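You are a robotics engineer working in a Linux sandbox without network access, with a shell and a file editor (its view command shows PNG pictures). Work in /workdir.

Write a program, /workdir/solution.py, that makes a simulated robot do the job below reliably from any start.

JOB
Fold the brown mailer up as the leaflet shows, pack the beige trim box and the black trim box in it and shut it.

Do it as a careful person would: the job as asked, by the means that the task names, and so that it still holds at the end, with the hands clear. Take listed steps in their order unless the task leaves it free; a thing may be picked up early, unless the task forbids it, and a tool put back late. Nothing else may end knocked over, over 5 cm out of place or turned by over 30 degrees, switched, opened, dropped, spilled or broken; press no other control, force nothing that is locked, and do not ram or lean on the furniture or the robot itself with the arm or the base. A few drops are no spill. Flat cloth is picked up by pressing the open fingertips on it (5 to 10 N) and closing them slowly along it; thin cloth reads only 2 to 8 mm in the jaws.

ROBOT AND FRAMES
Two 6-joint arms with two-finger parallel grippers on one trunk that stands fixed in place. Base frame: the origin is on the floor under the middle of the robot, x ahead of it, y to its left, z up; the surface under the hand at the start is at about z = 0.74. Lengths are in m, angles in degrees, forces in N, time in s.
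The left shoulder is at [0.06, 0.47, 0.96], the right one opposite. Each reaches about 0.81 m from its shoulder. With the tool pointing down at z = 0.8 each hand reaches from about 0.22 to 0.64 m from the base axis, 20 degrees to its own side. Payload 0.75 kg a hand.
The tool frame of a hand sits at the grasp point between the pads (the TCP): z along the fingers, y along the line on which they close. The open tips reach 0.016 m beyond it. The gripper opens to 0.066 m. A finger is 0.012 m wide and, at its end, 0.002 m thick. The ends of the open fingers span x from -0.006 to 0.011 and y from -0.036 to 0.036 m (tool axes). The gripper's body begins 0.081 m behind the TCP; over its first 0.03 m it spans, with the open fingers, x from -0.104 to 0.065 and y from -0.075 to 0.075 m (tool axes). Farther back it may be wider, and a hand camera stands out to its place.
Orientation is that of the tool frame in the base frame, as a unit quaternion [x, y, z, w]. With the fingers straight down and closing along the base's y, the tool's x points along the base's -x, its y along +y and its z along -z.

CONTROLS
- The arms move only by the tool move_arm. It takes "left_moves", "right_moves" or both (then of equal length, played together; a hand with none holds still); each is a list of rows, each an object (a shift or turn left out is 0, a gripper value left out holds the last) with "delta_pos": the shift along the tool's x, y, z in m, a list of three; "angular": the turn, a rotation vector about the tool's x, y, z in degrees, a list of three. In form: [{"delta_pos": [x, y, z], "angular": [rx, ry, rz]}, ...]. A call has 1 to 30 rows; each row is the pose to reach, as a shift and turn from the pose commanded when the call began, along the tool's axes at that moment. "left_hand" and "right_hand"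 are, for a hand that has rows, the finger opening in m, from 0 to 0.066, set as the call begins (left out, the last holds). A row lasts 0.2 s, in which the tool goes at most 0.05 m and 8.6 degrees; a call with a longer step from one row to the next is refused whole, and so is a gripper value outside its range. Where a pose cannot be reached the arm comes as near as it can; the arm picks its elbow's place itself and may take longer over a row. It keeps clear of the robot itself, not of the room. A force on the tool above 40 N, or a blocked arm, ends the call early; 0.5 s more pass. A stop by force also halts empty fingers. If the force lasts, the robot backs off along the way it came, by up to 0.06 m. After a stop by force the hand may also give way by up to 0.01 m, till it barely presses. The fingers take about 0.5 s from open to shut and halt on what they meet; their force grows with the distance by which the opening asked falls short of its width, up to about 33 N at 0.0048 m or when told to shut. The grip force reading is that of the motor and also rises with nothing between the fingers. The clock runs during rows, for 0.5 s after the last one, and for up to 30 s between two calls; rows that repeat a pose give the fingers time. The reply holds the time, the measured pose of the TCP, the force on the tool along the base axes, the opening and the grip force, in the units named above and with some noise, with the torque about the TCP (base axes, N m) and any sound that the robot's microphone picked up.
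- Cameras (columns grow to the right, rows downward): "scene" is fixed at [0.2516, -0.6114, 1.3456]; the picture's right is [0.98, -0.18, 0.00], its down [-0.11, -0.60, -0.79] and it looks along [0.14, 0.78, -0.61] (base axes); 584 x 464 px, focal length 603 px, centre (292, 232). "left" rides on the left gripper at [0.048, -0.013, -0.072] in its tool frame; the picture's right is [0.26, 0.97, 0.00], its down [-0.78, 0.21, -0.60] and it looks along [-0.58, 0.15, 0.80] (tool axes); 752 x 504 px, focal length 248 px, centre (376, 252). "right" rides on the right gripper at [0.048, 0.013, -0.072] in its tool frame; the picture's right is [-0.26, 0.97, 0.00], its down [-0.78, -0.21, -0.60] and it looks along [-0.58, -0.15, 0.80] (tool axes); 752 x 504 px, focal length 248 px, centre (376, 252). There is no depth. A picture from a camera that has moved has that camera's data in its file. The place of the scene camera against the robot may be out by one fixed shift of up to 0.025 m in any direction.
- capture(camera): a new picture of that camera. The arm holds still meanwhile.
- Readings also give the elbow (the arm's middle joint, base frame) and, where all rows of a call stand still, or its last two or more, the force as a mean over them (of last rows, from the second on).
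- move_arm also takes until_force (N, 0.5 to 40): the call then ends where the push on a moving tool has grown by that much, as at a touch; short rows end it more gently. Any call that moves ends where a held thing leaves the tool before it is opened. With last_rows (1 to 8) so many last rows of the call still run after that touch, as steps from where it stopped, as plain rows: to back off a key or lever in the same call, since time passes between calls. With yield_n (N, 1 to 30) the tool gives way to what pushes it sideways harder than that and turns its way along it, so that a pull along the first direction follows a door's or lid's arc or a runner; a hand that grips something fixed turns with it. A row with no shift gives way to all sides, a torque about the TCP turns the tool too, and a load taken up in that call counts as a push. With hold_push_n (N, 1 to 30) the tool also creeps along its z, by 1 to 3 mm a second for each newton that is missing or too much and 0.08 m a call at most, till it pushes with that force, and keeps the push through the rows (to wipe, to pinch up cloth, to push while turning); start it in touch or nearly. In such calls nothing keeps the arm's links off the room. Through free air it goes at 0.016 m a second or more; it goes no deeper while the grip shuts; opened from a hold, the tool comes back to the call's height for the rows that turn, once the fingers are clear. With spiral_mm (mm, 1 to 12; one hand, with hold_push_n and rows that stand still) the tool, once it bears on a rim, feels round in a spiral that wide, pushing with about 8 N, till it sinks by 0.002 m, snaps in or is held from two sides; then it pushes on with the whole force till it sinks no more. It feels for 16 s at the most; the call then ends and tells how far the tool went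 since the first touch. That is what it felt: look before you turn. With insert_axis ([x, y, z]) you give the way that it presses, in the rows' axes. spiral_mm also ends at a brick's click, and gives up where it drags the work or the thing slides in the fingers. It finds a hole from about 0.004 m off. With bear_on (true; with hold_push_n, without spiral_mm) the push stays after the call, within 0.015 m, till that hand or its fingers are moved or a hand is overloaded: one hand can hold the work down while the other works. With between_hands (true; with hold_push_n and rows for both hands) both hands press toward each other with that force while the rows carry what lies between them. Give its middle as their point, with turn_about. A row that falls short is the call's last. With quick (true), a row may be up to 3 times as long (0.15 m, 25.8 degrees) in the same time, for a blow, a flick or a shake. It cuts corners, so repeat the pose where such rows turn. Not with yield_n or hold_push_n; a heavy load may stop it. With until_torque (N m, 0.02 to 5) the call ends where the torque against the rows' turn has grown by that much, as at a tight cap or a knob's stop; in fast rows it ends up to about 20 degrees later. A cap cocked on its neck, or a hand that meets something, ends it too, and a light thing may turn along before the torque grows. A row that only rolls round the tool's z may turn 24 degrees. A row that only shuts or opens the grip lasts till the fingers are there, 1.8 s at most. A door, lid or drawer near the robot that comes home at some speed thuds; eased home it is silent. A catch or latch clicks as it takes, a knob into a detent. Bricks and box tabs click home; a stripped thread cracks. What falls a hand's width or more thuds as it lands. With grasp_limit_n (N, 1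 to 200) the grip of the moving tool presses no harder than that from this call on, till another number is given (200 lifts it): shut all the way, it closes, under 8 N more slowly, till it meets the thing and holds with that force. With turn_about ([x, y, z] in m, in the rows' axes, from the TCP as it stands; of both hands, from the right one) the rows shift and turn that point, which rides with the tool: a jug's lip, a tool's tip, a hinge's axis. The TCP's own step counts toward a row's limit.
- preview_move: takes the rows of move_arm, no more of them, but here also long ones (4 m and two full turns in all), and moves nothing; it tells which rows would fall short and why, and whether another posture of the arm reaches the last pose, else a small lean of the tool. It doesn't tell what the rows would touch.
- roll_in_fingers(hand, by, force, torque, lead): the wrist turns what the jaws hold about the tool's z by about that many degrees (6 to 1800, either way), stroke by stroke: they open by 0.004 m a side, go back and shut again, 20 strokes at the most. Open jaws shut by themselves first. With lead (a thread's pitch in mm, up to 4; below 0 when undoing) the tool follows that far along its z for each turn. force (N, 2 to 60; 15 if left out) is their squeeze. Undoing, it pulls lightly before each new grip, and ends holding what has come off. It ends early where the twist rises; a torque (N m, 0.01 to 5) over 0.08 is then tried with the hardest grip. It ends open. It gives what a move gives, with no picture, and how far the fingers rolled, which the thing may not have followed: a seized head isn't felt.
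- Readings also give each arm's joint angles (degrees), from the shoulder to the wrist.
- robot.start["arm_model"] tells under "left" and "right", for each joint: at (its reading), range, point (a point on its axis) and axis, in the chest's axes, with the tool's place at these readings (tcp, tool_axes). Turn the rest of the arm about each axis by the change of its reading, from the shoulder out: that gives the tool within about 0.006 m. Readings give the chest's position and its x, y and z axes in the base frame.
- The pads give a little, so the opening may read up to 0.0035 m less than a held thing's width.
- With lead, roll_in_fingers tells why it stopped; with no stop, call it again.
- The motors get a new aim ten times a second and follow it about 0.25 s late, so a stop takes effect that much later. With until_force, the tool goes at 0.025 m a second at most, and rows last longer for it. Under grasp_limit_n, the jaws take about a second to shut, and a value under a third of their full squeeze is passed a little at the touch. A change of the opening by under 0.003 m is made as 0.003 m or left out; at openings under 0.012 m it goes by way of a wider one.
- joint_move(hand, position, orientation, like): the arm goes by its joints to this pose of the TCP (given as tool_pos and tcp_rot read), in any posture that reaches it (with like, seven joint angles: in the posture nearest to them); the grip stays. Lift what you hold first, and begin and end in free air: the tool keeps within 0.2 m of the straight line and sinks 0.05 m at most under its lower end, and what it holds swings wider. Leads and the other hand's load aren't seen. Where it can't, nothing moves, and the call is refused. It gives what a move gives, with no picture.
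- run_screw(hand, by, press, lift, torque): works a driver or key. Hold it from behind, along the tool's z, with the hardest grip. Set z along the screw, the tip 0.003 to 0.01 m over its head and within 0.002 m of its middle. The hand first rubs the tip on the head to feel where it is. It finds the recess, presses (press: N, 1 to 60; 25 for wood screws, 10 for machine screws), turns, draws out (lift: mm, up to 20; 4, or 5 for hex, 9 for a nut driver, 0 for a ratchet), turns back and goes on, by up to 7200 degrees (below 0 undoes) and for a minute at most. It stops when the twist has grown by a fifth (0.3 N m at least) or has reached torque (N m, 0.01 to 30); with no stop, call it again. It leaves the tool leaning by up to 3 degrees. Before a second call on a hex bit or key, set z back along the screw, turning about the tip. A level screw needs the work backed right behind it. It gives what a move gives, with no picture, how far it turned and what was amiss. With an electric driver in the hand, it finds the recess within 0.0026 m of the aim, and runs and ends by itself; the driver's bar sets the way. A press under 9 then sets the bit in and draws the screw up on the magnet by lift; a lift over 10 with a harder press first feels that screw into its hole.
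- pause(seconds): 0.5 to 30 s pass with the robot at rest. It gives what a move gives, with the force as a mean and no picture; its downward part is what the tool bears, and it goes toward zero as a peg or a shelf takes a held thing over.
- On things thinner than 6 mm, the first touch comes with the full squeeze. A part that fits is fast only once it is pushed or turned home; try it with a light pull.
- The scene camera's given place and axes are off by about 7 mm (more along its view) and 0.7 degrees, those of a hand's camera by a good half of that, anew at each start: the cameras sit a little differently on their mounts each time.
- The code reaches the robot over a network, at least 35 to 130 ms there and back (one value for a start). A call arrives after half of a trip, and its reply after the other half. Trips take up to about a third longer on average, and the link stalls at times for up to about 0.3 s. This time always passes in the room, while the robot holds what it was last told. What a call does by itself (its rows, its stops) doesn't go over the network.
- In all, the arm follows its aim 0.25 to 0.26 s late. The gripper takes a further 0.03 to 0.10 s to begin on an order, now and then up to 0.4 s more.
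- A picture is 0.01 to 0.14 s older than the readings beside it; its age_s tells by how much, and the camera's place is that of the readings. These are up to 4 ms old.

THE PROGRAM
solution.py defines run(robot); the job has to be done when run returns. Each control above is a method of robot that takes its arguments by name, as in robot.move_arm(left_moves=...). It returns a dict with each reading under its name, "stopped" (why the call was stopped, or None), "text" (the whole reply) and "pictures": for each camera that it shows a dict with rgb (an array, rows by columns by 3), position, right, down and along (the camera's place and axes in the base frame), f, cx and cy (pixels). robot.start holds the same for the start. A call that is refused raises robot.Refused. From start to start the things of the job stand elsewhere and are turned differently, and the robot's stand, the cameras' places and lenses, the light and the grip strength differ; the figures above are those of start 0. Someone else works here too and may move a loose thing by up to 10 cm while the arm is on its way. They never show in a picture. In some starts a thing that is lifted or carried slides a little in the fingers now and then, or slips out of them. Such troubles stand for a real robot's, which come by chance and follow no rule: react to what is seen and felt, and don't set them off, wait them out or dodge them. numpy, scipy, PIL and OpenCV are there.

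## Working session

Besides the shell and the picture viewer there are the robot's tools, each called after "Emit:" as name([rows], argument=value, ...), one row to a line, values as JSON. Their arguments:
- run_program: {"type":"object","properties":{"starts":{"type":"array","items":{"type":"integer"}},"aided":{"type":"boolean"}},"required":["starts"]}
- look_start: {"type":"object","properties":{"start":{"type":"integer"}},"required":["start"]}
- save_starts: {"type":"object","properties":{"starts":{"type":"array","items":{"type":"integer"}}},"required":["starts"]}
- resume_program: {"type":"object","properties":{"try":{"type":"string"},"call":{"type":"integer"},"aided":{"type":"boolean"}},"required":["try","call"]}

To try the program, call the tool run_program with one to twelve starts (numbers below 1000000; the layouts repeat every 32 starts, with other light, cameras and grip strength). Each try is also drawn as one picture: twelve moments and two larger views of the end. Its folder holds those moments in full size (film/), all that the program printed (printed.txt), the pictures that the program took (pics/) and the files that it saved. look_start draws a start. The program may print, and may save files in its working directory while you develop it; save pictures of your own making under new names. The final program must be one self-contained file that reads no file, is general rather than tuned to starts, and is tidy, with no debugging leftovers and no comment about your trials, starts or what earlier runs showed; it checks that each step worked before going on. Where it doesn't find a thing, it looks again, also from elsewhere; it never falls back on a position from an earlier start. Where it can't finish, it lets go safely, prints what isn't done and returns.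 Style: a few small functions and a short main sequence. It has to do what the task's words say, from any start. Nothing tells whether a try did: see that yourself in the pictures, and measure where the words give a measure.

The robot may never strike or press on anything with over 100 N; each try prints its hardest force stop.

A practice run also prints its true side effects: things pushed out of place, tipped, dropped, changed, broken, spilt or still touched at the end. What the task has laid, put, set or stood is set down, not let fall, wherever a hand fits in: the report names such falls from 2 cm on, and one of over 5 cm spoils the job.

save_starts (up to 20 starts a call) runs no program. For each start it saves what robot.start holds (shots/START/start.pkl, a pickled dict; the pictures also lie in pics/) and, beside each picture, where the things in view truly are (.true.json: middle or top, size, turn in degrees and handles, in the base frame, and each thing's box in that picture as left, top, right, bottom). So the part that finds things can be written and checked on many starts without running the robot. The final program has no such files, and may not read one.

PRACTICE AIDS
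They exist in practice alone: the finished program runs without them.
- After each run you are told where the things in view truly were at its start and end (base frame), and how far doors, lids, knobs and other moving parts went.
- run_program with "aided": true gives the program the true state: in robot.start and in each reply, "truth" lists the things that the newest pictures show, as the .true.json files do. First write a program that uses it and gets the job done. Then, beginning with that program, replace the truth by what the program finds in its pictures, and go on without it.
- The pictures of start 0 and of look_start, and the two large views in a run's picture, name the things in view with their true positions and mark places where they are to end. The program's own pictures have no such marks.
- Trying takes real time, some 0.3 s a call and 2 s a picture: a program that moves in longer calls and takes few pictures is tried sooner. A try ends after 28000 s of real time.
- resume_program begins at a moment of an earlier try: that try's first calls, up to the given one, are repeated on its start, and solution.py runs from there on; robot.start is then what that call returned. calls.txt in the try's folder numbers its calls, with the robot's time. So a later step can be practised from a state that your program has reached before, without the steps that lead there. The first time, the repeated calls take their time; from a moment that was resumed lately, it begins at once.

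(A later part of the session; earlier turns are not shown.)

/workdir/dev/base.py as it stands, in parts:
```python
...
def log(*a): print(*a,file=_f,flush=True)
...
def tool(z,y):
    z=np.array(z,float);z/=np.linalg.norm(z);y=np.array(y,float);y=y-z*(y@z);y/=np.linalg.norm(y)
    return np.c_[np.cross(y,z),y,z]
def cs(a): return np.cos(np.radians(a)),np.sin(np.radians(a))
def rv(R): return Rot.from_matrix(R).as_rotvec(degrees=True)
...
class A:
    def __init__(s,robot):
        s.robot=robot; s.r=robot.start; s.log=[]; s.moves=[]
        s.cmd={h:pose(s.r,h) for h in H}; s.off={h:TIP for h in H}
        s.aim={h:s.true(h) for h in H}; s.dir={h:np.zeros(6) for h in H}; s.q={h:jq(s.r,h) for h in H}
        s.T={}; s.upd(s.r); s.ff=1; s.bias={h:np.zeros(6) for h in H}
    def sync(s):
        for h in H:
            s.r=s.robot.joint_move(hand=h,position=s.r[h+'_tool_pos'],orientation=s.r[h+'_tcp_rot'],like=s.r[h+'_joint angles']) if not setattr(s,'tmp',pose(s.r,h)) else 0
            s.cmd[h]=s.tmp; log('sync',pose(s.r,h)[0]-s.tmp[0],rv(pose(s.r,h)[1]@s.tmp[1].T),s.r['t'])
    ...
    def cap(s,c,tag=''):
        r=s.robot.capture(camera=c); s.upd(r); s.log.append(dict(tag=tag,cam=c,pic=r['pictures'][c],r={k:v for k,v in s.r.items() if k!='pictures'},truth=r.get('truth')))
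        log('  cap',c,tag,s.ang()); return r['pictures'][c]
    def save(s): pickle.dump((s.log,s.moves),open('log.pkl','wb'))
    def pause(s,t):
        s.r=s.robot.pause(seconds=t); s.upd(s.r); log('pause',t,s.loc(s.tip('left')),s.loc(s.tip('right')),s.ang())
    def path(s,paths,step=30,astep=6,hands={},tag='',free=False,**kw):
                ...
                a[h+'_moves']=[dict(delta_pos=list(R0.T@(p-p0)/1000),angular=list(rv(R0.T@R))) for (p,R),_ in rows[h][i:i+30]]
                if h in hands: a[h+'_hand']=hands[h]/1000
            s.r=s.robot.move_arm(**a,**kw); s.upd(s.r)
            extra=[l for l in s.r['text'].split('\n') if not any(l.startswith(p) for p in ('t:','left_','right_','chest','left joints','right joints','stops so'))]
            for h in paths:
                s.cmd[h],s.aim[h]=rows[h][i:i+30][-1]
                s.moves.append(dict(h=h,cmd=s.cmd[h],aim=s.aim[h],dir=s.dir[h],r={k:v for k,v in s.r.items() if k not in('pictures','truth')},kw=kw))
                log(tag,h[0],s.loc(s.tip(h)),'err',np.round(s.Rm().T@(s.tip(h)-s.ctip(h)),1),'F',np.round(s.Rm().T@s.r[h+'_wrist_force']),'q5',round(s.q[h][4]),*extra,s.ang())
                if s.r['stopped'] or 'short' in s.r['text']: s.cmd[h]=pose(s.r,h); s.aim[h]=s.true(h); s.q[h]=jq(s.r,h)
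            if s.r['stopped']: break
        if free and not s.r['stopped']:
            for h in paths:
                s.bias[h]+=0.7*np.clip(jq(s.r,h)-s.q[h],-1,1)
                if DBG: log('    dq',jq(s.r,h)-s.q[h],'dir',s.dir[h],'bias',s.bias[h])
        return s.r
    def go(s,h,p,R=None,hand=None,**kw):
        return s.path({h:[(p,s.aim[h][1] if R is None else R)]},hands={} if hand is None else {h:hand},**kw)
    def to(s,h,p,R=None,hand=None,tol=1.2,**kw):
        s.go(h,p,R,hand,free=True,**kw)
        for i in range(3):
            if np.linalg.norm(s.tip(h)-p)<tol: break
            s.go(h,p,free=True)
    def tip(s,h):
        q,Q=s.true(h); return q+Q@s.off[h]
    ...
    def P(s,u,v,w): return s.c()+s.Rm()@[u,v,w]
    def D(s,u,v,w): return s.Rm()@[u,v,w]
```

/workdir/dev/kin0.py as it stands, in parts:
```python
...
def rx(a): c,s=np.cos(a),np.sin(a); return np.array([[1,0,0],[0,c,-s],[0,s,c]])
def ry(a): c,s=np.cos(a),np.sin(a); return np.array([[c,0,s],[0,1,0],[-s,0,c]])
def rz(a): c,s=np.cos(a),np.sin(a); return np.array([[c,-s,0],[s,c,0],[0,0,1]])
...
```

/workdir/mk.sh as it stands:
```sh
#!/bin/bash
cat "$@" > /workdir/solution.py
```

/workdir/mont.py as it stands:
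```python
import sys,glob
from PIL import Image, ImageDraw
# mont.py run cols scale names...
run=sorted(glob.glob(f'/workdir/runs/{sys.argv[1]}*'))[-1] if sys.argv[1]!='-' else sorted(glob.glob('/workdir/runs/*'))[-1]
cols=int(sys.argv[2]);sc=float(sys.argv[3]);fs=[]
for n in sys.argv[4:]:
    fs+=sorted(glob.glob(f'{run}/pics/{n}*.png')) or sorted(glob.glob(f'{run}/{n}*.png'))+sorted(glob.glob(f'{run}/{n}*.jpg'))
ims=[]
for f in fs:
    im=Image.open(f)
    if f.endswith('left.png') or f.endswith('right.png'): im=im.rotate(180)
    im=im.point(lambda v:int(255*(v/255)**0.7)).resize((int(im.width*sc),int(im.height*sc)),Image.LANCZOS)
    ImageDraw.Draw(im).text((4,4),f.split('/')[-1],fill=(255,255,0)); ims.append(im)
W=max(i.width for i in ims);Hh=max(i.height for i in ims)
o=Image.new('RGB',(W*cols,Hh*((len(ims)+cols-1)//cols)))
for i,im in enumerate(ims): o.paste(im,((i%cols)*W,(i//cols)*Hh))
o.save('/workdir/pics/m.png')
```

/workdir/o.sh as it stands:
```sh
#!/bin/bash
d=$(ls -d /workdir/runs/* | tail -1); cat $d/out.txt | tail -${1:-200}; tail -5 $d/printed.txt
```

```bash
cd /workdir; ./o.sh; python3 mont.py - 3 0.6 0[0-9][1-9] 0[1-9]0
```

```text
sync [ 0.   0.3 -5.6] [ 0.57  0.23 -0.  ] 0.8
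sync [-0.2 -0.2 -2.4] [-0.23  0.34  0.  ] 1.7
 l [-64.   -4.3  89.1] err [ -4.   -4.3 -10.9] F [1. 0. 3.] q5 45  M=350,3,741 -99 t0
 r [229.7  -2.   93.5] err [ 3.7 -2.  -6.5] F [-1.  1.  4.] q5 29  M=350,3,741 -99 t0
    dq [ 0.01  0.85  0.62 -0.13  0.02  0.1 ] dir [-1.  1.  1.  1. -1. -1.] bias [ 0.    0.6   0.43 -0.09  0.01  0.07]
    dq [-0.1   0.84  0.26 -0.28  0.09 -0.04] dir [ 1.  1.  1.  1. -1. -1.] bias [-0.07  0.59  0.19 -0.2   0.06 -0.03]
 l [-61.1  -1.4   9.3] err [-1.1 -1.4 -2.7] F [2. 1. 4.] q5 33  M=350,3,741 -99 t0
    dq [ 0.01  0.31 -0.07 -0.17  0.3  -0.05] dir [-1.  1.  1.  1. -1. -1.] bias [ 0.01  0.81  0.39 -0.21  0.22  0.04]
 l [-61.4  -1.5   7.3] err [-1.4 -1.5 -4.7] F [ 2.  4. -3.] q5 33  M=350,3,741 -99 t0
    dq [ 0.01  0.41  0.33  0.23 -0.5  -0.15] dir [-1.   -1.    1.    1.   -1.   -0.69] bias [ 0.01  1.1   0.62 -0.05 -0.13 -0.06]
 l [-60.2  -0.8  10.7] err [-0.2 -0.8 -1.3] F [-2. -1. -5.] q5 33  M=350,3,741 -99 t0
    dq [ 0.01  0.31 -0.47 -0.37  0.8   0.05] dir [-1.   -1.   -1.   -0.5   1.    0.28] bias [ 0.02  1.31  0.29 -0.32  0.42 -0.02]
 l [-60.4   0.3  11.4] err [-0.4  0.3 -0.6] F [ 6.  8. -4.] q5 33  M=350,3,741 -99 t0
    dq [-0.09  0.01  0.23  0.43 -0.4   0.05] dir [-1.   -1.    1.    1.   -1.   -0.08] bias [-0.05  1.31  0.46 -0.02  0.14  0.01]
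 l [-61.    0.5   3.6] err [ 1.7  3.  10.6] F [-5. -7. 14.] q5 31  M=352,0,741 -99 t0
  cap scene   M=352,0,741 -99 t0
 r [227.7  -2.8   9.3] err [ 1.7 -2.8 -2.7] F [-1.  1.  3.] q5 17  M=352,0,741 -99 t0
    dq [ 0.16  0.25  0.42  0.7  -0.27 -0.56] dir [-1.  1.  1.  1. -1. -1.] bias [ 0.05  0.76  0.48  0.29 -0.13 -0.42]
 r [225.9  -1.1  10.7] err [-0.1 -1.1 -1.3] F [ 0. -2. -2.] q5 17  M=352,0,741 -99 t0
    dq [-0.04  0.25  0.02  0.7   0.13 -0.36] dir [-1.   -0.65 -1.   -1.    0.79  1.  ] bias [ 0.02  0.93  0.5   0.78 -0.04 -0.67]
 r [226.3   0.1  11.8] err [ 0.3  0.1 -0.2] F [ 0. -0. -4.] q5 17  M=352,0,741 -99 t0
    dq [-0.04  0.05 -0.08 -0.4   0.13  0.14] dir [-0.77 -1.   -1.   -1.   -0.09  1.  ] bias [-0.    0.97  0.44  0.5   0.06 -0.57]
 r [223.8   1.8   1.3] err [-2.2  1.8  2.3] F [ 2. -2.  5.] q5 16  M=352,0,741 -99 t0
  cap right   M=352,0,741 -99 t0
 r [219.2   0.7   0.8] err [-0.   1.8  1.8] F [ 4. -2.  3.] q5 15  M=353,-1,741 -99 t0
 r [217.6   1.2   0.3] err [3.6 1.2 1.3] F [ 9. -5.  7.] q5 16  M=353,-1,741 -99 t0
 r [217.2  -0.9   0. ] err [8.1 3.6 1. ] F [15. -7. 14.] q5 16  M=354,0,741 -98 t0
  cap right   M=354,0,741 -98 t0
 r [218.7   0.7   1.3] err [ 9.8  0.5 -2.9] F [ 8. -2.  0.] q5 16 row=0.4 M=354,1,741 -98 t0
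 r [218.3   0.1   2.4] err [10.5  1.  -6. ] F [ 8. -2. -5.] q5 17 row=0.8 M=355,1,741 -98 t0
 r [218.3   0.2   6.7] err [10.9  0.2 -5.8] F [ 8. -2. -6.] q5 17 riw=0.9 row=1.7 rwt=1.1 M=355,1,741 -98 t0
 r [217.2   1.6  16.6] err [11.   1.6 -4.2] F [ 7. -1. -5.] q5 18 riw=6.1 row=1.3 rwt=6.1 M=355,1,741 -98 t0
 r [208.6   1.2  39.1] err [ 7.7  2.2 -1.9] F [ 6. -1. -3.] q5 21 riw=14.8 row=2.7 rwt=15.6 M=356,1,741 -98 t0
 r [193.3   0.3  59.7] err [ 1.4  0.3 -0.3] F [ 1.  0. -5.] q5 24 riw=-1.6 rwt=5.0 M=356,1,741 -98 t0
 r [173.8   0.2  84.5] err [ 1.   0.2 -0.4] F [-2.  2. -4.] q5 28 riw=-1.6 rwt=5.0 M=356,1,741 -98 t0
  cap right  riw=-1.6 rwt=5.0 M=356,1,741 -98 t0
  cap scene  riw=-1.6 rwt=5.0 M=356,1,741 -98 t0
 r [206.9  -0.2  22.4] err [ 0.7 -0.2  1.6] F [ 1. -1.  1.] q5 18 riw=-1.6 rwt=5.0 M=356,1,741 -98 t0
pause 2 [-58.3   1.5   4. ] [207.4  -0.4  21.7] riw=-1.6 rwt=5.0 M=356,1,741 -98 t0
pause 10 [-59.3   1.3   4. ] [207.1  -0.3  21. ] riw=-1.6 rwt=5.0 M=356,0,741 -98 t0
  cap scene  riw=-1.6 rwt=5.0 M=356,0,741 -98 t0
  cap right  riw=-1.6 rwt=5.0 M=356,0,741 -98 t0
```

```bash
cd /workdir; cat > dev/e2.py <<'E'
def run(robot):
    a=A(robot); P,D=a.P,a.D
    RL=tool(D(0.45,0.0,-1),D(0,1,0))
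    c,s=cs(30); RR=tool(D(-0.3,s,-c),D(0,c,s))
    a.off['right']=np.array([2.5,-33,16])
    a.path({'left':[(P(-70,35,100),RL)],'right':[(P(45,-126,100),RR)]},hands={'left':0.0,'right':66},free=True)
    a.to('left',P(-70,35,12)); a.go('left',P(-70,35,-7),step=3)
    a.cap('scene')
    a.to('right',P(45,-126,12)); a.go('right',P(45,-126,-1),step=3); a.cap('right')
    for v in (-119,-111): a.go('right',P(45,v,-1),step=3)
    d=np.array([0,-s,c])
    def at(th,sl):
        E=np.array([45,-54-62.4*cs(th)[0],62.4*cs(th)[1]]); 
        if th>60: return P(45,-54-(62.4-sl)*cs(th)[0],(62.4-sl)*cs(th)[1])
        return P(*(E-sl*d))
    for an in (5,10,20):
        a.go('right',P(45,-54-57*cs(an)[0],57*cs(an)[1]),step=3)
    a.cap('right')
    a.go('right',at(25,6),step=3);a.go('right',at(30,12),step=3)
    last=30
    for top in (30,45,60,75,90,105,120,135,150):
        a.path({'right':[(at(t,12),RR) for t in np.arange(last,top+1,5)]},tag=f'to {top}')
        last=max(0,top-65)
        a.path({'right':[(at(t,12),RR) for t in np.arange(top,last-1,-5)]},tag=f'back {last}'); a.pause(3)
        if top in (90,150): a.cap('right')
    a.pause(10);a.pause(30)
    a.cap('scene')
    a.save()
E
./mk.sh dev/kin0.py dev/base.py dev/e2.py
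```

```text
(no output)
```

Emit:
run_program(starts=[18], aided=true)

```text
start 18: the program ran to its end; ended at 112 s after 53 calls; force stops 0; side effects: ml box is still touched; picture: runs/009_start18/film.png
truly, at the start (base frame, m): brown mailer middle [0.35, 0.003, 0.741], turned -99.0 degrees; trim box middle [0.355, -0.294, 0.75], turned -82.0 degrees; brown mailer inside top [0.354, 0.003, 0.743], turned -99.0 degrees; trim box middle [0.471, -0.305, 0.75], turned 148.0 degrees; brown mailer front wall middle [0.265, 0.017, 0.741], turned to 0.0 degrees (shut 90.0, open 0.0); brown mailer back wall middle [0.434, -0.01, 0.741], turned to -0.0 degrees (shut 90.0, open 0.0); brown mailer left outer wall middle [0.368, 0.122, 0.741], turned to -0.0 degrees (shut 90.0, open 0.0); brown mailer right outer wall middle [0.331, -0.115, 0.741], turned to -0.0 degrees (shut 90.0, open 0.0); brown mailer left front ear middle [0.283, 0.124, 0.741], turned to -0.0 degrees (shut 90.0, open 0.0); brown mailer left back ear middle [0.449, 0.098, 0.741], turned to 0.0 degrees (shut 90.0, open 0.0); brown mailer right front ear middle [0.25, -0.091, 0.741], turned to -0.0 degrees (shut 90.0, open 0.0); brown mailer right back ear middle [0.416, -0.117, 0.741], turned to 0.0 degrees (shut 90.0, open 0.0); brown mailer left wall top middle [0.373, 0.156, 0.741], turned to 0.0 degrees (shut 90.0, open 0.0); brown mailer right wall top middle [0.326, -0.15, 0.741], turned to 0.0 degrees (shut 90.0, open 0.0); brown mailer lid middle [0.517, -0.023, 0.741], turned to -0.0 degrees (shut 90.0, open 0.0); brown mailer left inner wall middle [0.379, 0.19, 0.741], turned to 0.0 degrees (shut 90.0, open 0.0)
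truly, at the end (base frame, m): brown mailer middle [0.351, 0.001, 0.741], turned -99.0 degrees; trim box middle [0.355, -0.294, 0.75], turned -82.0 degrees; brown mailer inside top [0.355, 0.0, 0.743], turned -99.0 degrees; trim box middle [0.471, -0.305, 0.75], turned 148.0 degrees; brown mailer left outer wall middle [0.37, 0.119, 0.741], turned to 0.0 degrees (shut 90.0, open 0.0); brown mailer left back ear middle [0.452, 0.095, 0.742], turned to 0.0 degrees (shut 90.0, open 0.0); brown mailer back wall middle [0.436, -0.013, 0.741], turned to 0.0 degrees (shut 90.0, open 0.0); brown mailer left wall top middle [0.376, 0.154, 0.742], turned to -0.0 degrees (shut 90.0, open 0.0); brown mailer front wall middle [0.267, 0.014, 0.742], turned to -0.0 degrees (shut 90.0, open 0.0); brown mailer right front ear middle [0.251, -0.093, 0.742], turned to -0.0 degrees (shut 90.0, open 0.0); brown mailer right outer wall middle [0.332, -0.118, 0.742], turned to -0.0 degrees (shut 90.0, open 0.0); brown mailer left inner wall middle [0.381, 0.188, 0.742], turned to -0.0 degrees (shut 90.0, open 0.0); brown mailer left front ear middle [0.285, 0.122, 0.742], turned to 0.0 degrees (shut 90.0, open 0.0); brown mailer left lid wing middle [0.535, 0.073, 0.742], turned to 0.0 degrees (shut 90.0, open 0.0); brown mailer right wall top middle [0.327, -0.152, 0.742], turned to 0.0 degrees (shut 90.0, open 0.0); brown mailer lid middle [0.519, -0.026, 0.741], turned to -0.0 degrees (shut 90.0, open 0.0)
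truly, parts that move: brown mailer front wall turns from 90 (shut) to 0 (open) degrees: 0 at the start, 0 to 0 on the way, -0 at the end; brown mailer back wall turns from 90 (shut) to 0 (open) degrees: -0 at the start, -0 to -0 on the way, 0 at the end; brown mailer left outer wall turns from 90 (shut) to 0 (open) degrees: -0 at the start, -0 to -0 on the way, 0 at the end; brown mailer right outer wall turns from 90 (shut) to 0 (open) degrees: -0 at the start, -0 to -0 on the way, -0 at the end; brown mailer left front ear turns from 90 (shut) to 0 (open) degrees: -0 at the start, -0 to -0 on the way, 0 at the end; brown mailer left back ear turns from 90 (shut) to 0 (open) degrees: 0 at the start, 0 to 0 on the way, 0 at the end; brown mailer right front ear turns from 90 (shut) to 0 (open) degrees: -0 at the start, -0 to -0 on the way, -0 at the end; brown mailer right back ear turns from 90 (shut) to 0 (open) degrees: 0 at the start, 0 to 0 on the way, 0 at the end
```

```bash
cd /workdir; ./o.sh; python3 mont.py - 3 0.6 0[0-9][1-9] 0[1-9]0
```

```text
 l [-60.7  29.7 117.6] err [ 9.3 -5.3 17.6] F [0. 0. 4.] q5 52 right hand out of reach, approached as far as the arm can: row 15 (row 15: joint 6 at its end (1 is at the shoulder); short by 0.01 m and 2.0 degrees)  M=350,3,741 -99 t0
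 r [ 93.1 -90.3 128.6] err [48.1 35.7 28.6] F [ 7. -0. -0.] q5 38 right hand out of reach, approached as far as the arm can: row 15 (row 15: joint 6 at its end (1 is at the shoulder); short by 0.01 m and 2.0 degrees)  M=350,3,741 -99 t0
 l [-71.6  31.9   4.4] err [-1.6 -3.1 -7.6] F [1. 0. 4.] q5 39  M=350,3,741 -99 t0
 l [-72.   33.9   4.7] err [-3.  -1.2 -7.3] F [ 2.  3. -5.] q5 39  M=350,4,742 -99 t0
 l [-70.1  33.9  10.1] err [-1.1 -1.3 -1.9] F [ 1. -0. -5.] q5 39  M=350,4,742 -99 t0
 l [-68.6  37.7  13.3] err [0.4 2.5 1.3] F [ 3.  6. -4.] q5 39  M=350,4,742 -99 t0
 l [-67.8  36.7   4. ] err [ 3.2  1.9 11. ] F [-5. -6. 13.] q5 37  M=350,3,741 -99 t0
  cap scene   M=350,3,741 -99 t0
 r [ 90.  -90.5 121.9] err [ 45.   35.5 109.9] F [ 7. -1.  1.] q5 25 right hand out of reach, approached as far as the arm can: row 1 (row 1: joint 6 at its end (1 is at the shoulder); short by 0.022 m and 0.0 degrees)  M=350,3,741 -99 t0
 r [ 81.6 -93.8 107.2] err [36.6 32.2 95.2] F [6. 1. 1.] q5 25 right hand out of reach, approached as far as the arm can: row 1 (row 1: joint 6 at its end (1 is at the shoulder); short by 0.011 m and 1.0 degrees)  M=350,3,741 -99 t0
 r [  72.  -100.5   92.3] err [28.  25.7 80.3] F [ 7. -1.  1.] q5 24 right hand out of reach, approached as far as the arm can: row 1 (row 1: joint 6 at its end (1 is at the shoulder); short by 0.012 m and 1.0 degrees)  M=350,2,741 -99 t0
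 r [  64.6 -105.2   75.3] err [20.6 21.  63.3] F [7. 0. 2.] q5 24 right hand out of reach, approached as far as the arm can: row 1 (row 1: joint 6 at its end (1 is at the shoulder); short by 0.013 m and 1.0 degrees)  M=350,2,741 -99 t0
 r [  55.4 -110.6   59.9] err [10.4 15.4 60.9] F [ 8. -1.  2.] q5 22 right hand out of reach, approached as far as the arm can: row 7 (row 7: joint 6 at its end (1 is at the shoulder); short by 0.005 m and 1.0 degrees)  M=350,2,741 -99 t0
  cap right   M=350,2,741 -99 t0
 r [  53.  -111.8   54.3] err [ 8.   7.2 55.3] F [5. 0. 3.] q5 21 right hand out of reach, approached as far as the arm can: row 3 (row 3: the arm would meet the robot's body; short by 0.006 m and 0.0 degrees)  M=350,2,741 -99 t0
 r [  53.  -111.8   54.3] err [ 8.  -0.8 55.3] F [4. 1. 3.] q5 21 right hand out of reach, approached as far as the arm can: row 1 (row 1: the arm would meet the robot's body; short by 0.006 m and 0.0 degrees)  M=350,2,741 -99 t0
 r [  53.  -111.8   54.3] err [ 8.  -1.  49.4] F [6. 0. 3.] q5 22 right hand out of reach, approached as far as the arm can: row 1 (row 1: the arm would meet the robot's body; short by 0.006 m and 0.0 degrees)  M=350,2,741 -99 t0
 r [  52.3 -111.7   54.8] err [ 7.3 -1.6 44.9] F [5. 0. 2.] q5 22 right hand out of reach, approached as far as the arm can: row 1 (row 1: the arm would meet the robot's body; short by 0.006 m and 0.0 degrees)  M=350,2,741 -99 t0
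 r [  52.3 -111.7   54.8] err [ 7.3 -4.1 35.3] F [ 5. -1.  3.] q5 23 right hand out of reach, approached as far as the arm can: row 1 (row 1: the arm would meet the robot's body; short by 0.005 m and 0.0 degrees)  M=350,2,741 -99 t0
  cap right   M=350,2,741 -99 t0
 r [  52.3 -111.7   54.8] err [ 7.3 -4.1 33.6] F [5. 1. 2.] q5 23 right hand out of reach, approached as far as the arm can: row 1 (row 1: the arm would meet the robot's body; short by 0.005 m and 0.0 degrees)  M=350,2,741 -99 t0
 r [  52.2 -111.9   54.1] err [ 7.2 -9.8 33.3] F [4. 0. 3.] q5 23 right hand out of reach, approached as far as the arm can: row 1 (row 1: the arm would meet the robot's body; short by 0.005 m and 0.0 degrees)  M=350,2,741 -99 t0
to 30 r [  52.2 -111.7   54.1] err [ 7.2 -9.6 33.3] F [4. 0. 4.] q5 28 right hand out of reach, approached as far as the arm can: row 1 (row 1: joint 6 at its end (1 is at the shoulder); short by 0.015 m and 3.0 degrees)  M=350,2,741 -99 t0
back 0 r [  52.2 -111.7   54.1] err [ 7.2 -1.3 64.5] F [5. 1. 3.] q5 27 right hand out of reach, approached as far as the arm can: row 1 (row 1: joint 6 at its end (1 is at the shoulder); short by 0.015 m and 3.0 degrees)  M=350,2,741 -99 t0
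pause 3 [-68.2  36.8   4. ] [  51.7 -112.5   54.6]  M=351,2,741 -99 t0
to 45 r [  51.7 -112.5   54.6] err [  6.7 -20.4  20.9] F [4. 0. 2.] q5 29 right hand out of reach, approached as far as the arm can: row 1 (row 1: joint 6 at its end (1 is at the shoulder); short by 0.023 m and 3.0 degrees)  M=351,2,741 -99 t0
back 0 r [  52.6 -114.4   53.3] err [ 7.6 -4.  63.7] F [ 7. -1.  2.] q5 27 right hand out of reach, approached as far as the arm can: row 1 (row 1: joint 6 at its end (1 is at the shoulder); short by 0.011 m and 3.0 degrees)  M=351,2,741 -99 t0
pause 3 [-68.2  36.8   4. ] [  52.  -114.4   53.7]  M=351,2,741 -99 t0
to 60 r [  52.  -114.4   53.7] err [  7.  -35.2  10.1] F [ 6. -0.  2.] q5 29 right hand out of reach, approached as far as the arm can: row 1 (row 1: joint 6 at its end (1 is at the shoulder); short by 0.022 m and 3.0 degrees)  M=351,2,741 -99 t0
back 0 r [  52.4 -113.3   52.6] err [ 7.4 -2.9 63. ] F [ 7. -1.  2.] q5 27 right hand out of reach, approached as far as the arm can: row 1 (row 1: joint 6 at its end (1 is at the shoulder); short by 0.009 m and 3.0 degrees)  M=351,2,741 -99 t0
pause 3 [-67.8  37.4   4.5] [  51.8 -113.1   52.3]  M=351,2,741 -99 t0
to 75 r [  51.8 -112.9   52.3] err [  6.8 -45.8   3.7] F [ 5. -0.  3.] q5 28 right hand out of reach, approached as far as the arm can: row 1 (row 1: joint 6 at its end (1 is at the shoulder); short by 0.022 m and 3.0 degrees)  M=351,2,741 -99 t0
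back 10 r [  52.  -109.9   51.5] err [ 7.  -0.4 51.1] F [ 5. -0.  2.] q5 27 right hand out of reach, approached as far as the arm can: row 1 (row 1: joint 6 at its end (1 is at the shoulder); short by 0.009 m and 3.0 degrees)  M=351,2,741 -99 t0
pause 3 [-67.8  37.4   4.5] [  52.1 -108.8   51.2]  M=351,2,741 -99 t0
to 90 r [  52.2 -110.1   49.1] err [  7.2 -56.1  -1.3] F [ 7. -1.  1.] q5 28 right hand out of reach, approached as far as the arm can: row 1 (row 1: joint 6 at its end (1 is at the shoulder); short by 0.022 m and 4.0 degrees)  M=351,2,741 -99 t0
back 25 r [  52.5 -107.1   49. ] err [ 7.5 -2.5 33. ] F [ 7. -2.  2.] q5 28 right hand out of reach, approached as far as the arm can: row 1 (row 1: joint 6 at its end (1 is at the shoulder); short by 0.013 m and 4.0 degrees)  M=351,2,741 -99 t0
pause 3 [-67.8  37.4   4.5] [  51.5 -105.8   49.5]  M=351,2,741 -99 t0
  cap right   M=351,2,741 -99 t0
to 105 r [  51.8 -105.8   48.7] err [  6.8 -64.9  -0. ] F [ 6. -1.  3.] q5 27 right hand out of reach, approached as far as the arm can: row 1 (row 1: joint 6 at its end (1 is at the shoulder); short by 0.016 m and 4.0 degrees)  M=351,2,741 -99 t0
back 40 r [  52.4 -101.8   48.1] err [ 7.4 -6.  18.4] F [ 7. -1.  2.] q5 29 right hand out of reach, approached as far as the arm can: row 1 (row 1: joint 6 at its end (1 is at the shoulder); short by 0.015 m and 4.0 degrees)  M=351,2,741 -99 t0
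pause 3 [-68.   37.1   3.6] [  51.6 -101.8   47.9]  M=351,2,741 -99 t0
to 120 r [  51.9 -101.9   47. ] err [  6.9 -73.1   3.4] F [ 7. -2.  2.] q5 26 right hand out of reach, approached as far as the arm can: row 1 (row 1: joint 6 at its end (1 is at the shoulder); short by 0.011 m and 4.0 degrees)  M=351,2,741 -99 t0
back 55 r [ 50.8 -96.2  46.9] err [  6.8 -12.3   6.2] F [ 8. -1.  1.] q5 29 right hand out of reach, approached as far as the arm can: row 1 (row 1: joint 6 at its end (1 is at the shoulder); short by 0.016 m and 4.0 degrees)  M=351,1,741 -99 t0
pause 3 [-69.   36.9   3.6] [ 50.2 -94.3  46.1]  M=351,1,741 -99 t0
to 135 r [ 49.4 -94.   46.6] err [  4.4 -75.6  11. ] F [ 3. -1.  3.] q5 24 right hand out of reach, approached as far as the arm can: row 1 (row 1: joint 6 at its end (1 is at the shoulder); short by 0.008 m and 4.0 degrees)  M=351,1,741 -99 t0
back 70 r [ 50.2 -88.6  44.8] err [  5.2 -17.4  -2.6] F [ 6. -2.  4.] q5 28 right hand out of reach, approached as far as the arm can: row 1 (row 1: joint 6 at its end (1 is at the shoulder); short by 0.017 m and 4.0 degrees)  M=351,1,741 -99 t0
pause 3 [-68.6  37.5   4.1] [ 49.5 -88.4  45.3]  M=351,1,741 -99 t0
to 150 r [ 49.5 -88.6  45.3] err [  4.5 -78.3  20.1] F [ 6. -1.  1.] q5 23 right hand out of reach, approached as far as the arm can: row 1 (row 1: joint 6 at its end (1 is at the shoulder); short by 0.003 m and 4.0 degrees)  M=351,1,741 -99 t0
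back 85 r [ 48.3 -78.9  45.3] err [  3.3 -20.5  -4.9] F [ 6. -2.  2.] q5 28 right hand out of reach, approached as far as the arm can: row 1 (row 1: joint 6 at its end (1 is at the shoulder); short by 0.016 m and 3.0 degrees)  M=351,1,741 -99 t0
pause 3 [-68.6  37.5   4.1] [ 47.9 -78.1  45.8]  M=351,1,741 -99 t0
  cap right   M=351,1,741 -99 t0
pause 10 [-67.9  37.3   4.1] [ 46.5 -77.9  46. ]  M=351,1,741 -99 t0
pause 30 [-67.9  37.3   4.1] [ 46.6 -77.3  44.8]  M=351,1,741 -99 t0
  cap scene   M=351,1,741 -99 t0
```

```bash
cd /workdir; python3 - <<'E'
s=open('dev/base.py').read()
s=s.replace("if s.r['stopped'] or 'short' in s.r['text']: s.cmd","if 'short' in s.r['text']: log(s.q[h]); s.save(); raise SystemExit\n                if s.r['stopped']: s.cmd")
s=s.replace("s.bias={h:np.zeros(6) for h in H}","s.bias={h:np.zeros(6) for h in H}")
s=s.replace("    def to(s,h,p,R=None,hand=None,tol=1.2,**kw):\n","    def to(s,h,p,R=None,hand=None,tol=1.5,**kw):\n")
open('dev/base.py','w').write(s)
s=open('dev/e2.py').read()
s=s.replace("c,s=cs(30); RR=tool(D(-0.3,s,-c),D(0,c,s))","c,s=cs(15); RR=tool(D(-0.3,s,-c),D(0,-c,-s))").replace("[2.5,-33,16]","[2.5,33,16]").replace("if th>60","if th>70")
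s=s.replace("a.to('left',P(-70,35,12))","a.to('left',P(-70,35,40));a.to('left',P(-70,35,12))").replace("a.to('right',P(45,-126,12))","a.to('right',P(45,-126,40));a.to('right',P(45,-126,12))")
s=s.replace("for v in (-119,-111)","a.go('right',P(45,-126,-1))\n    for v in (-119,-109)")
open('dev/e2.py','w').write(s)
E
./mk.sh dev/kin0.py dev/base.py dev/e2.py
```

```text
(no output)
```

Emit:
run_program(starts=[18], aided=true)

```text
start 18: the program ran to its end; ended at 11 s after 7 calls; force stops 0; side effects: ml box is still touched; picture: runs/010_start18/film.png
truly, at the start (base frame, m): brown mailer middle [0.35, 0.003, 0.741], turned -99.0 degrees; trim box middle [0.355, -0.294, 0.75], turned -82.0 degrees; brown mailer inside top [0.354, 0.003, 0.743], turned -99.0 degrees; trim box middle [0.471, -0.305, 0.75], turned 148.0 degrees; brown mailer front wall middle [0.265, 0.017, 0.741], turned to 0.0 degrees (shut 90.0, open 0.0); brown mailer back wall middle [0.434, -0.01, 0.741], turned to -0.0 degrees (shut 90.0, open 0.0); brown mailer left outer wall middle [0.368, 0.122, 0.741], turned to -0.0 degrees (shut 90.0, open 0.0); brown mailer right outer wall middle [0.331, -0.115, 0.741], turned to -0.0 degrees (shut 90.0, open 0.0); brown mailer left front ear middle [0.283, 0.124, 0.741], turned to -0.0 degrees (shut 90.0, open 0.0); brown mailer left back ear middle [0.449, 0.098, 0.741], turned to 0.0 degrees (shut 90.0, open 0.0); brown mailer right front ear middle [0.25, -0.091, 0.741], turned to -0.0 degrees (shut 90.0, open 0.0); brown mailer right back ear middle [0.416, -0.117, 0.741], turned to 0.0 degrees (shut 90.0, open 0.0); brown mailer left wall top middle [0.373, 0.156, 0.741], turned to 0.0 degrees (shut 90.0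, open 0.0); brown mailer right wall top middle [0.326, -0.15, 0.741], turned to 0.0 degrees (shut 90.0, open 0.0); brown mailer lid middle [0.517, -0.023, 0.741], turned to -0.0 degrees (shut 90.0, open 0.0); brown mailer left inner wall middle [0.379, 0.19, 0.741], turned to 0.0 degrees (shut 90.0, open 0.0)
truly, at the end (base frame, m): brown mailer middle [0.353, -0.001, 0.741], turned -99.0 degrees; trim box middle [0.355, -0.294, 0.75], turned -82.0 degrees; brown mailer inside top [0.357, -0.002, 0.743], turned -99.0 degrees; trim box middle [0.471, -0.305, 0.75], turned 148.0 degrees; brown mailer left outer wall middle [0.372, 0.117, 0.742], turned to 0.0 degrees (shut 90.0, open 0.0); brown mailer left back ear middle [0.453, 0.093, 0.742], turned to 0.0 degrees (shut 90.0, open 0.0); brown mailer left wall top middle [0.377, 0.152, 0.742], turned to -0.0 degrees (shut 90.0, open 0.0); brown mailer back wall middle [0.438, -0.014, 0.741], turned to 0.0 degrees (shut 90.0, open 0.0); brown mailer front wall middle [0.269, 0.012, 0.742], turned to 0.0 degrees (shut 90.0, open 0.0); brown mailer right front ear middle [0.253, -0.095, 0.742], turned to 0.0 degrees (shut 90.0, open 0.0); brown mailer left inner wall middle [0.382, 0.186, 0.742], turned to -0.0 degrees (shut 90.0, open 0.0); brown mailer left front ear middle [0.287, 0.12, 0.742], turned to 0.0 degrees (shut 90.0, open 0.0); brown mailer left lid wing middle [0.536, 0.071, 0.742], turned to 0.0 degrees (shut 90.0, open 0.0); brown mailer right outer wall middle [0.334, -0.12, 0.742], turned to 0.0 degrees (shut 90.0, open 0.0); brown mailer lid middle [0.52, -0.028, 0.742], turned to -0.0 degrees (shut 90.0, open 0.0); brown mailer right wall top middle [0.329, -0.154, 0.742], turned to 0.0 degrees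 (shut 90.0, open 0.0)
truly, parts that move: brown mailer front wall turns from 90 (shut) to 0 (open) degrees: 0 at the start, 0 to 0 on the way, 0 at the end; brown mailer back wall turns from 90 (shut) to 0 (open) degrees: -0 at the start, -0 to -0 on the way, 0 at the end; brown mailer left outer wall turns from 90 (shut) to 0 (open) degrees: -0 at the start, -0 to -0 on the way, 0 at the end; brown mailer right outer wall turns from 90 (shut) to 0 (open) degrees: -0 at the start, -0 to -0 on the way, 0 at the end; brown mailer left front ear turns from 90 (shut) to 0 (open) degrees: -0 at the start, -0 to -0 on the way, 0 at the end; brown mailer left back ear turns from 90 (shut) to 0 (open) degrees: 0 at the start, 0 to 0 on the way, 0 at the end; brown mailer right front ear turns from 90 (shut) to 0 (open) degrees: -0 at the start, -0 to -0 on the way, 0 at the end; brown mailer right back ear turns from 90 (shut) to 0 (open) degrees: 0 at the start, 0 to 0 on the way, 0 at the end
```

```bash
cd /workdir; ./o.sh | cut -c1-200; python3 mont.py - 3 0.6 0[0-9][1-9] 0[1-9]0
```

```text
 l [-70.2  31.5  98.9] err [-0.2 -3.5 -1.1] F [1. 2. 3.] q5 52  M=350,3,741 -99 t0
 r [  47.2 -121.9   96.4] err [ 2.2  4.1 -3.6] F [ 7. -0.  0.] q5 34  M=350,3,741 -99 t0
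 l [-69.1  37.2  40.6] err [0.9 2.2 0.6] F [2. 1. 4.] q5 45  M=350,3,741 -99 t0
 l [-69.3  36.2  40.2] err [0.7 1.2 0.2] F [1. 2. 0.] q5 45  M=350,3,741 -99 t0
 l [-70.1  35.7  13.2] err [-0.1  0.7  1.2] F [1. 1. 3.] q5 42  M=350,3,741 -99 t0
 l [-70.9  35.4   4.1] err [ 2.7  3.  11.1] F [-8. -9. 16.] q5 40  M=352,-1,741 -99 t0
  cap scene   M=353,-1,741 -99 t0
 r [  44.9 -127.2   64. ] err [-0.1 -1.2 24. ] F [-2. -0.  4.] q5 25 right hand out of reach, approached as far as the arm can: row 2 (row 2: the arm would meet the robot's body; short by 0.005 m and 
[ 73.87  27.52 107.1  -28.19  25.     8.73]
```

```bash
cd /workdir; python3 - <<'E'
s=open('dev/e2.py').read()
s=s.replace("    a.cap('scene')\n    a.to('right'","    a.go('left',P(-70,95,-7),step=10); a.go('left',a.tip('left')+[0,0,10]); a.to('left',P(-70,35,12)); a.go('left',P(-70,35,-7),step=3)\n    a.cap('scene')\n    a.to('right'")
open('dev/e2.py','w').write(s)
E
./mk.sh dev/kin0.py dev/base.py dev/e2.py
```

```text
(no output)
```

Emit:
run_program(starts=[18], aided=true)

```text
start 18: the program ran to its end; ended at 21 s after 15 calls; force stops 0; side effects: ml box is still touched; picture: runs/011_start18/film.png
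truly, at the start (base frame, m): brown mailer middle [0.35, 0.003, 0.741], turned -99.0 degrees; trim box middle [0.355, -0.294, 0.75], turned -82.0 degrees; brown mailer inside top [0.354, 0.003, 0.743], turned -99.0 degrees; trim box middle [0.471, -0.305, 0.75], turned 148.0 degrees; brown mailer front wall middle [0.265, 0.017, 0.741], turned to 0.0 degrees (shut 90.0, open 0.0); brown mailer back wall middle [0.434, -0.01, 0.741], turned to -0.0 degrees (shut 90.0, open 0.0); brown mailer left outer wall middle [0.368, 0.122, 0.741], turned to -0.0 degrees (shut 90.0, open 0.0); brown mailer right outer wall middle [0.331, -0.115, 0.741], turned to -0.0 degrees (shut 90.0, open 0.0); brown mailer left front ear middle [0.283, 0.124, 0.741], turned to -0.0 degrees (shut 90.0, open 0.0); brown mailer left back ear middle [0.449, 0.098, 0.741], turned to 0.0 degrees (shut 90.0, open 0.0); brown mailer right front ear middle [0.25, -0.091, 0.741], turned to -0.0 degrees (shut 90.0, open 0.0); brown mailer right back ear middle [0.416, -0.117, 0.741], turned to 0.0 degrees (shut 90.0, open 0.0); brown mailer left wall top middle [0.373, 0.156, 0.741], turned to 0.0 degrees (shut 90.0, open 0.0); brown mailer right wall top middle [0.326, -0.15, 0.741], turned to 0.0 degrees (shut 90.0, open 0.0); brown mailer lid middle [0.517, -0.023, 0.741], turned to -0.0 degrees (shut 90.0, open 0.0); brown mailer left inner wall middle [0.379, 0.19, 0.741], turned to 0.0 degrees (shut 90.0, open 0.0)
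truly, at the end (base frame, m): brown mailer middle [0.386, -0.019, 0.741], turned -105.0 degrees; trim box middle [0.355, -0.294, 0.75], turned -82.0 degrees; brown mailer inside top [0.39, -0.02, 0.743], turned -105.0 degrees; trim box middle [0.471, -0.305, 0.75], turned 148.0 degrees; brown mailer left outer wall middle [0.417, 0.097, 0.742], turned to 0.0 degrees (shut 90.0, open 0.0); brown mailer left back ear middle [0.495, 0.065, 0.742], turned to 0.0 degrees (shut 90.0, open 0.0); brown mailer front wall middle [0.304, 0.003, 0.742], turned to 0.0 degrees (shut 90.0, open 0.0); brown mailer right front ear middle [0.277, -0.102, 0.742], turned to 0.0 degrees (shut 90.0, open 0.0); brown mailer left wall top middle [0.426, 0.131, 0.742], turned to -0.0 degrees (shut 90.0, open 0.0); brown mailer back wall middle [0.469, -0.041, 0.741], turned to 0.0 degrees (shut 90.0, open 0.0); brown mailer left inner wall middle [0.435, 0.164, 0.742], turned to -0.0 degrees (shut 90.0, open 0.0); brown mailer left front ear middle [0.333, 0.108, 0.742], turned to 0.0 degrees (shut 90.0, open 0.0); brown mailer right outer wall middle [0.356, -0.135, 0.742], turned to 0.0 degrees (shut 90.0, open 0.0); brown mailer left lid wing middle [0.576, 0.035, 0.742], turned to 0.0 degrees (shut 90.0, open 0.0); brown mailer right wall top middle [0.347, -0.169, 0.742], turned to 0.0 degrees (shut 90.0, open 0.0); brown mailer lid middle [0.55, -0.062, 0.742], turned to 0.0 degrees (shut 90.0, open 0.0)
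truly, parts that move: brown mailer front wall turns from 90 (shut) to 0 (open) degrees: 0 at the start, 0 to 0 on the way, 0 at the end; brown mailer back wall turns from 90 (shut) to 0 (open) degrees: -0 at the start, -0 to -0 on the way, 0 at the end; brown mailer left outer wall turns from 90 (shut) to 0 (open) degrees: -0 at the start, -0 to -0 on the way, 0 at the end; brown mailer right outer wall turns from 90 (shut) to 0 (open) degrees: -0 at the start, -0 to -0 on the way, 0 at the end; brown mailer left front ear turns from 90 (shut) to 0 (open) degrees: -0 at the start, -0 to -0 on the way, 0 at the end; brown mailer left back ear turns from 90 (shut) to 0 (open) degrees: 0 at the start, 0 to 0 on the way, 0 at the end; brown mailer right front ear turns from 90 (shut) to 0 (open) degrees: -0 at the start, -0 to -0 on the way, 0 at the end; brown mailer right back ear turns from 90 (shut) to 0 (open) degrees: 0 at the start, 0 to 0 on the way, 0 at the end
```

```bash
cd /workdir; ./o.sh | cut -c1-160 | tail -n +7; python3 mont.py - 3 0.6 0[0-9][1-9] 0[1-9]0
```

```text
 l [-70.3  51.2   4.6] err [15.5 -2.5 11.6] F [ -3. -10.  10.] q5 50  M=384,-17,742 -104 t0
 l [-72.   47.6   5.5] err [-3.  -2.8 -9.2] F [-1. -0. -5.] q5 52  M=385,-16,742 -104 t0
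 l [-71.1  34.3   4.5] err [-1.1 -0.7 -7.5] F [ 4. 12. -5.] q5 49  M=385,-16,742 -104 t0
 l [-70.1  34.2  10. ] err [-0.1 -0.8 -2. ] F [ 5. 10. -5.] q5 49  M=385,-16,742 -104 t0
 l [-70.2  34.3  10.5] err [-0.2 -0.7 -1.5] F [ 4.  8. -4.] q5 49  M=385,-16,742 -104 t0
 l [-70.   34.9  13.4] err [-0.  -0.1  1.4] F [ 5. 12. -4.] q5 49  M=385,-16,742 -104 t0
 l [-69.4  35.    5. ] err [ 2.8  2.7 12. ] F [-3. -7.  7.] q5 48  M=386,-18,741 -105 t0
  cap scene   M=386,-19,741 -105 t0
 r [  45.8 -125.2   40.6] err [0.8 0.8 0.6] F [-2. -0.  3.] q5 25  M=386,-19,741 -105 t0
 r [  46.  -125.3   25.7] err [ 1.   0.7 13.7] F [-1. -0.  4.] q5 21 right hand out of reach, approached as far as the arm can: row 1 (row 1: the arm would meet
[ 69.64  32.2  105.5  -28.34  20.96   5.51]
```

```bash
cd /workdir; cat > dev/e4.py <<'E'
import re
def run(robot):
    a=A(robot); a.sync(); out=[]
    def prev(h,poses):
        p0,R0=a.cmd[h]; rows=[dict(delta_pos=list(R0.T@(p-p0)/1000),angular=list(rv(R0.T@R))) for p,R in poses]
        try: t=robot.preview_move(**{h+'_moves':rows})['text']
        except robot.Refused as e: t='refused '+str(e)
        return t
    dn=tool([0,0,-1],[-1,0,0])
    a.path({'left':[([300,400,1000],tool([0,0,-1],[0,1,0]))],'right':[([330,-150,950],dn)]},hands={'left':0,'right':0},free=True)
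    for op in (0,66):
      a.go('right',[330,-150,950],hand=op)
      for roll in (-90,-45,0,45,90):
        for tilt in (0,20):
          for z in (760,800,840):
            R=ry(-np.radians(tilt))@dn@rz(np.radians(roll))
            t=prev('right',[(np.array([380,-100,930.]),R),(np.array([380,-100.,z]),R),(np.array([130,-100.,z]),R)])
            m=re.search(r'row (\d): (.*?); short by ([\d.]+) m',t)
            log(op,roll,tilt,z,(m.group(1),m.group(2),130+1000*float(m.group(3))) if m else t)
            out.append((op,R,z,t))
    a.go('right',[330,-150,950],hand=0)
    RL=tool([0,0,-1],[1,0,0]); a.to('left',np.array([380,130,800.]),RL)
    log(a.cmd['left'])
    for roll in (-90,0,90):
        for tilt in (0,15,30):
          for dz in (-60,0,60):
            R=rx(np.radians(tilt))@dn@rz(np.radians(roll)); z=a.cmd['left'][0][2]+dz; x=a.cmd['left'][0][0]
            t=prev('right',[(np.array([x,-150,930.]),R),(np.array([x,-150.,z]),R),(np.array([x,150.,z]),R)])
            m=re.search(r'row (\d): (.*?); short by ([\d.]+) m',t)
            log('hh',roll,tilt,dz,(m.group(1),m.group(2),round(a.cmd['left'][0][1]-(150-1000*float(m.group(3))))) if m else t)
E
./mk.sh dev/kin0.py dev/base.py dev/e4.py
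```

```text
(no output)
```

Emit:
run_program(starts=[18], aided=true)

```text
start 18: the program ran to its end; ended at 27 s after 97 calls; force stops 0; side effects: none; picture: runs/012_start18/film.png
truly, at the start (base frame, m): brown mailer middle [0.35, 0.003, 0.741], turned -99.0 degrees; trim box middle [0.355, -0.294, 0.75], turned -82.0 degrees; brown mailer inside top [0.354, 0.003, 0.743], turned -99.0 degrees; trim box middle [0.471, -0.305, 0.75], turned 148.0 degrees; brown mailer front wall middle [0.265, 0.017, 0.741], turned to 0.0 degrees (shut 90.0, open 0.0); brown mailer back wall middle [0.434, -0.01, 0.741], turned to -0.0 degrees (shut 90.0, open 0.0); brown mailer left outer wall middle [0.368, 0.122, 0.741], turned to -0.0 degrees (shut 90.0, open 0.0); brown mailer right outer wall middle [0.331, -0.115, 0.741], turned to -0.0 degrees (shut 90.0, open 0.0); brown mailer left front ear middle [0.283, 0.124, 0.741], turned to -0.0 degrees (shut 90.0, open 0.0); brown mailer left back ear middle [0.449, 0.098, 0.741], turned to 0.0 degrees (shut 90.0, open 0.0); brown mailer right front ear middle [0.25, -0.091, 0.741], turned to -0.0 degrees (shut 90.0, open 0.0); brown mailer right back ear middle [0.416, -0.117, 0.741], turned to 0.0 degrees (shut 90.0, open 0.0); brown mailer left wall top middle [0.373, 0.156, 0.741], turned to 0.0 degrees (shut 90.0, open 0.0); brown mailer right wall top middle [0.326, -0.15, 0.741], turned to 0.0 degrees (shut 90.0, open 0.0); brown mailer lid middle [0.517, -0.023, 0.741], turned to -0.0 degrees (shut 90.0, open 0.0); brown mailer left inner wall middle [0.379, 0.19, 0.741], turned to 0.0 degrees (shut 90.0, open 0.0)
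truly, at the end (base frame, m): brown mailer middle [0.35, 0.003, 0.741], turned -99.0 degrees; trim box middle [0.355, -0.294, 0.75], turned -82.0 degrees; brown mailer inside top [0.354, 0.003, 0.743], turned -99.0 degrees; trim box middle [0.471, -0.305, 0.75], turned 148.0 degrees; brown mailer left outer wall middle [0.368, 0.122, 0.741], turned to -0.0 degrees (shut 90.0, open 0.0); brown mailer left wall top middle [0.373, 0.156, 0.741], turned to 0.0 degrees (shut 90.0, open 0.0); brown mailer left inner wall middle [0.379, 0.19, 0.741], turned to 0.0 degrees (shut 90.0, open 0.0); brown mailer left back ear middle [0.449, 0.098, 0.741], turned to 0.0 degrees (shut 90.0, open 0.0); brown mailer left front ear middle [0.283, 0.124, 0.741], turned to -0.0 degrees (shut 90.0, open 0.0); brown mailer back wall middle [0.434, -0.01, 0.741], turned to -0.0 degrees (shut 90.0, open 0.0); brown mailer front wall middle [0.265, 0.017, 0.741], turned to 0.0 degrees (shut 90.0, open 0.0); brown mailer left lid wing middle [0.533, 0.076, 0.741], turned to 0.0 degrees (shut 90.0, open 0.0); brown mailer lid middle [0.517, -0.023, 0.741], turned to -0.0 degrees (shut 90.0, open 0.0); brown mailer right wall top middle [0.326, -0.15, 0.741], turned to 0.0 degrees (shut 90.0, open 0.0); brown mailer right outer wall middle [0.331, -0.115, 0.741], turned to -0.0 degrees (shut 90.0, open 0.0); brown mailer right inner wall middle [0.32, -0.183, 0.741], turned to 0.0 degrees (shut 90.0, open 0.0)
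truly, parts that move: brown mailer front wall turns from 90 (shut) to 0 (open) degrees: 0 at the start, 0 to 0 on the way, 0 at the end; brown mailer back wall turns from 90 (shut) to 0 (open) degrees: -0 at the start, -0 to -0 on the way, -0 at the end; brown mailer left outer wall turns from 90 (shut) to 0 (open) degrees: -0 at the start, -0 to -0 on the way, -0 at the end; brown mailer right outer wall turns from 90 (shut) to 0 (open) degrees: -0 at the start, -0 to -0 on the way, -0 at the end; brown mailer left front ear turns from 90 (shut) to 0 (open) degrees: -0 at the start, -0 to -0 on the way, -0 at the end; brown mailer left back ear turns from 90 (shut) to 0 (open) degrees: 0 at the start, 0 to 0 on the way, 0 at the end; brown mailer right front ear turns from 90 (shut) to 0 (open) degrees: -0 at the start, -0 to -0 on the way, -0 at the end; brown mailer right back ear turns from 90 (shut) to 0 (open) degrees: 0 at the start, 0 to 0 on the way, 0 at the end
```

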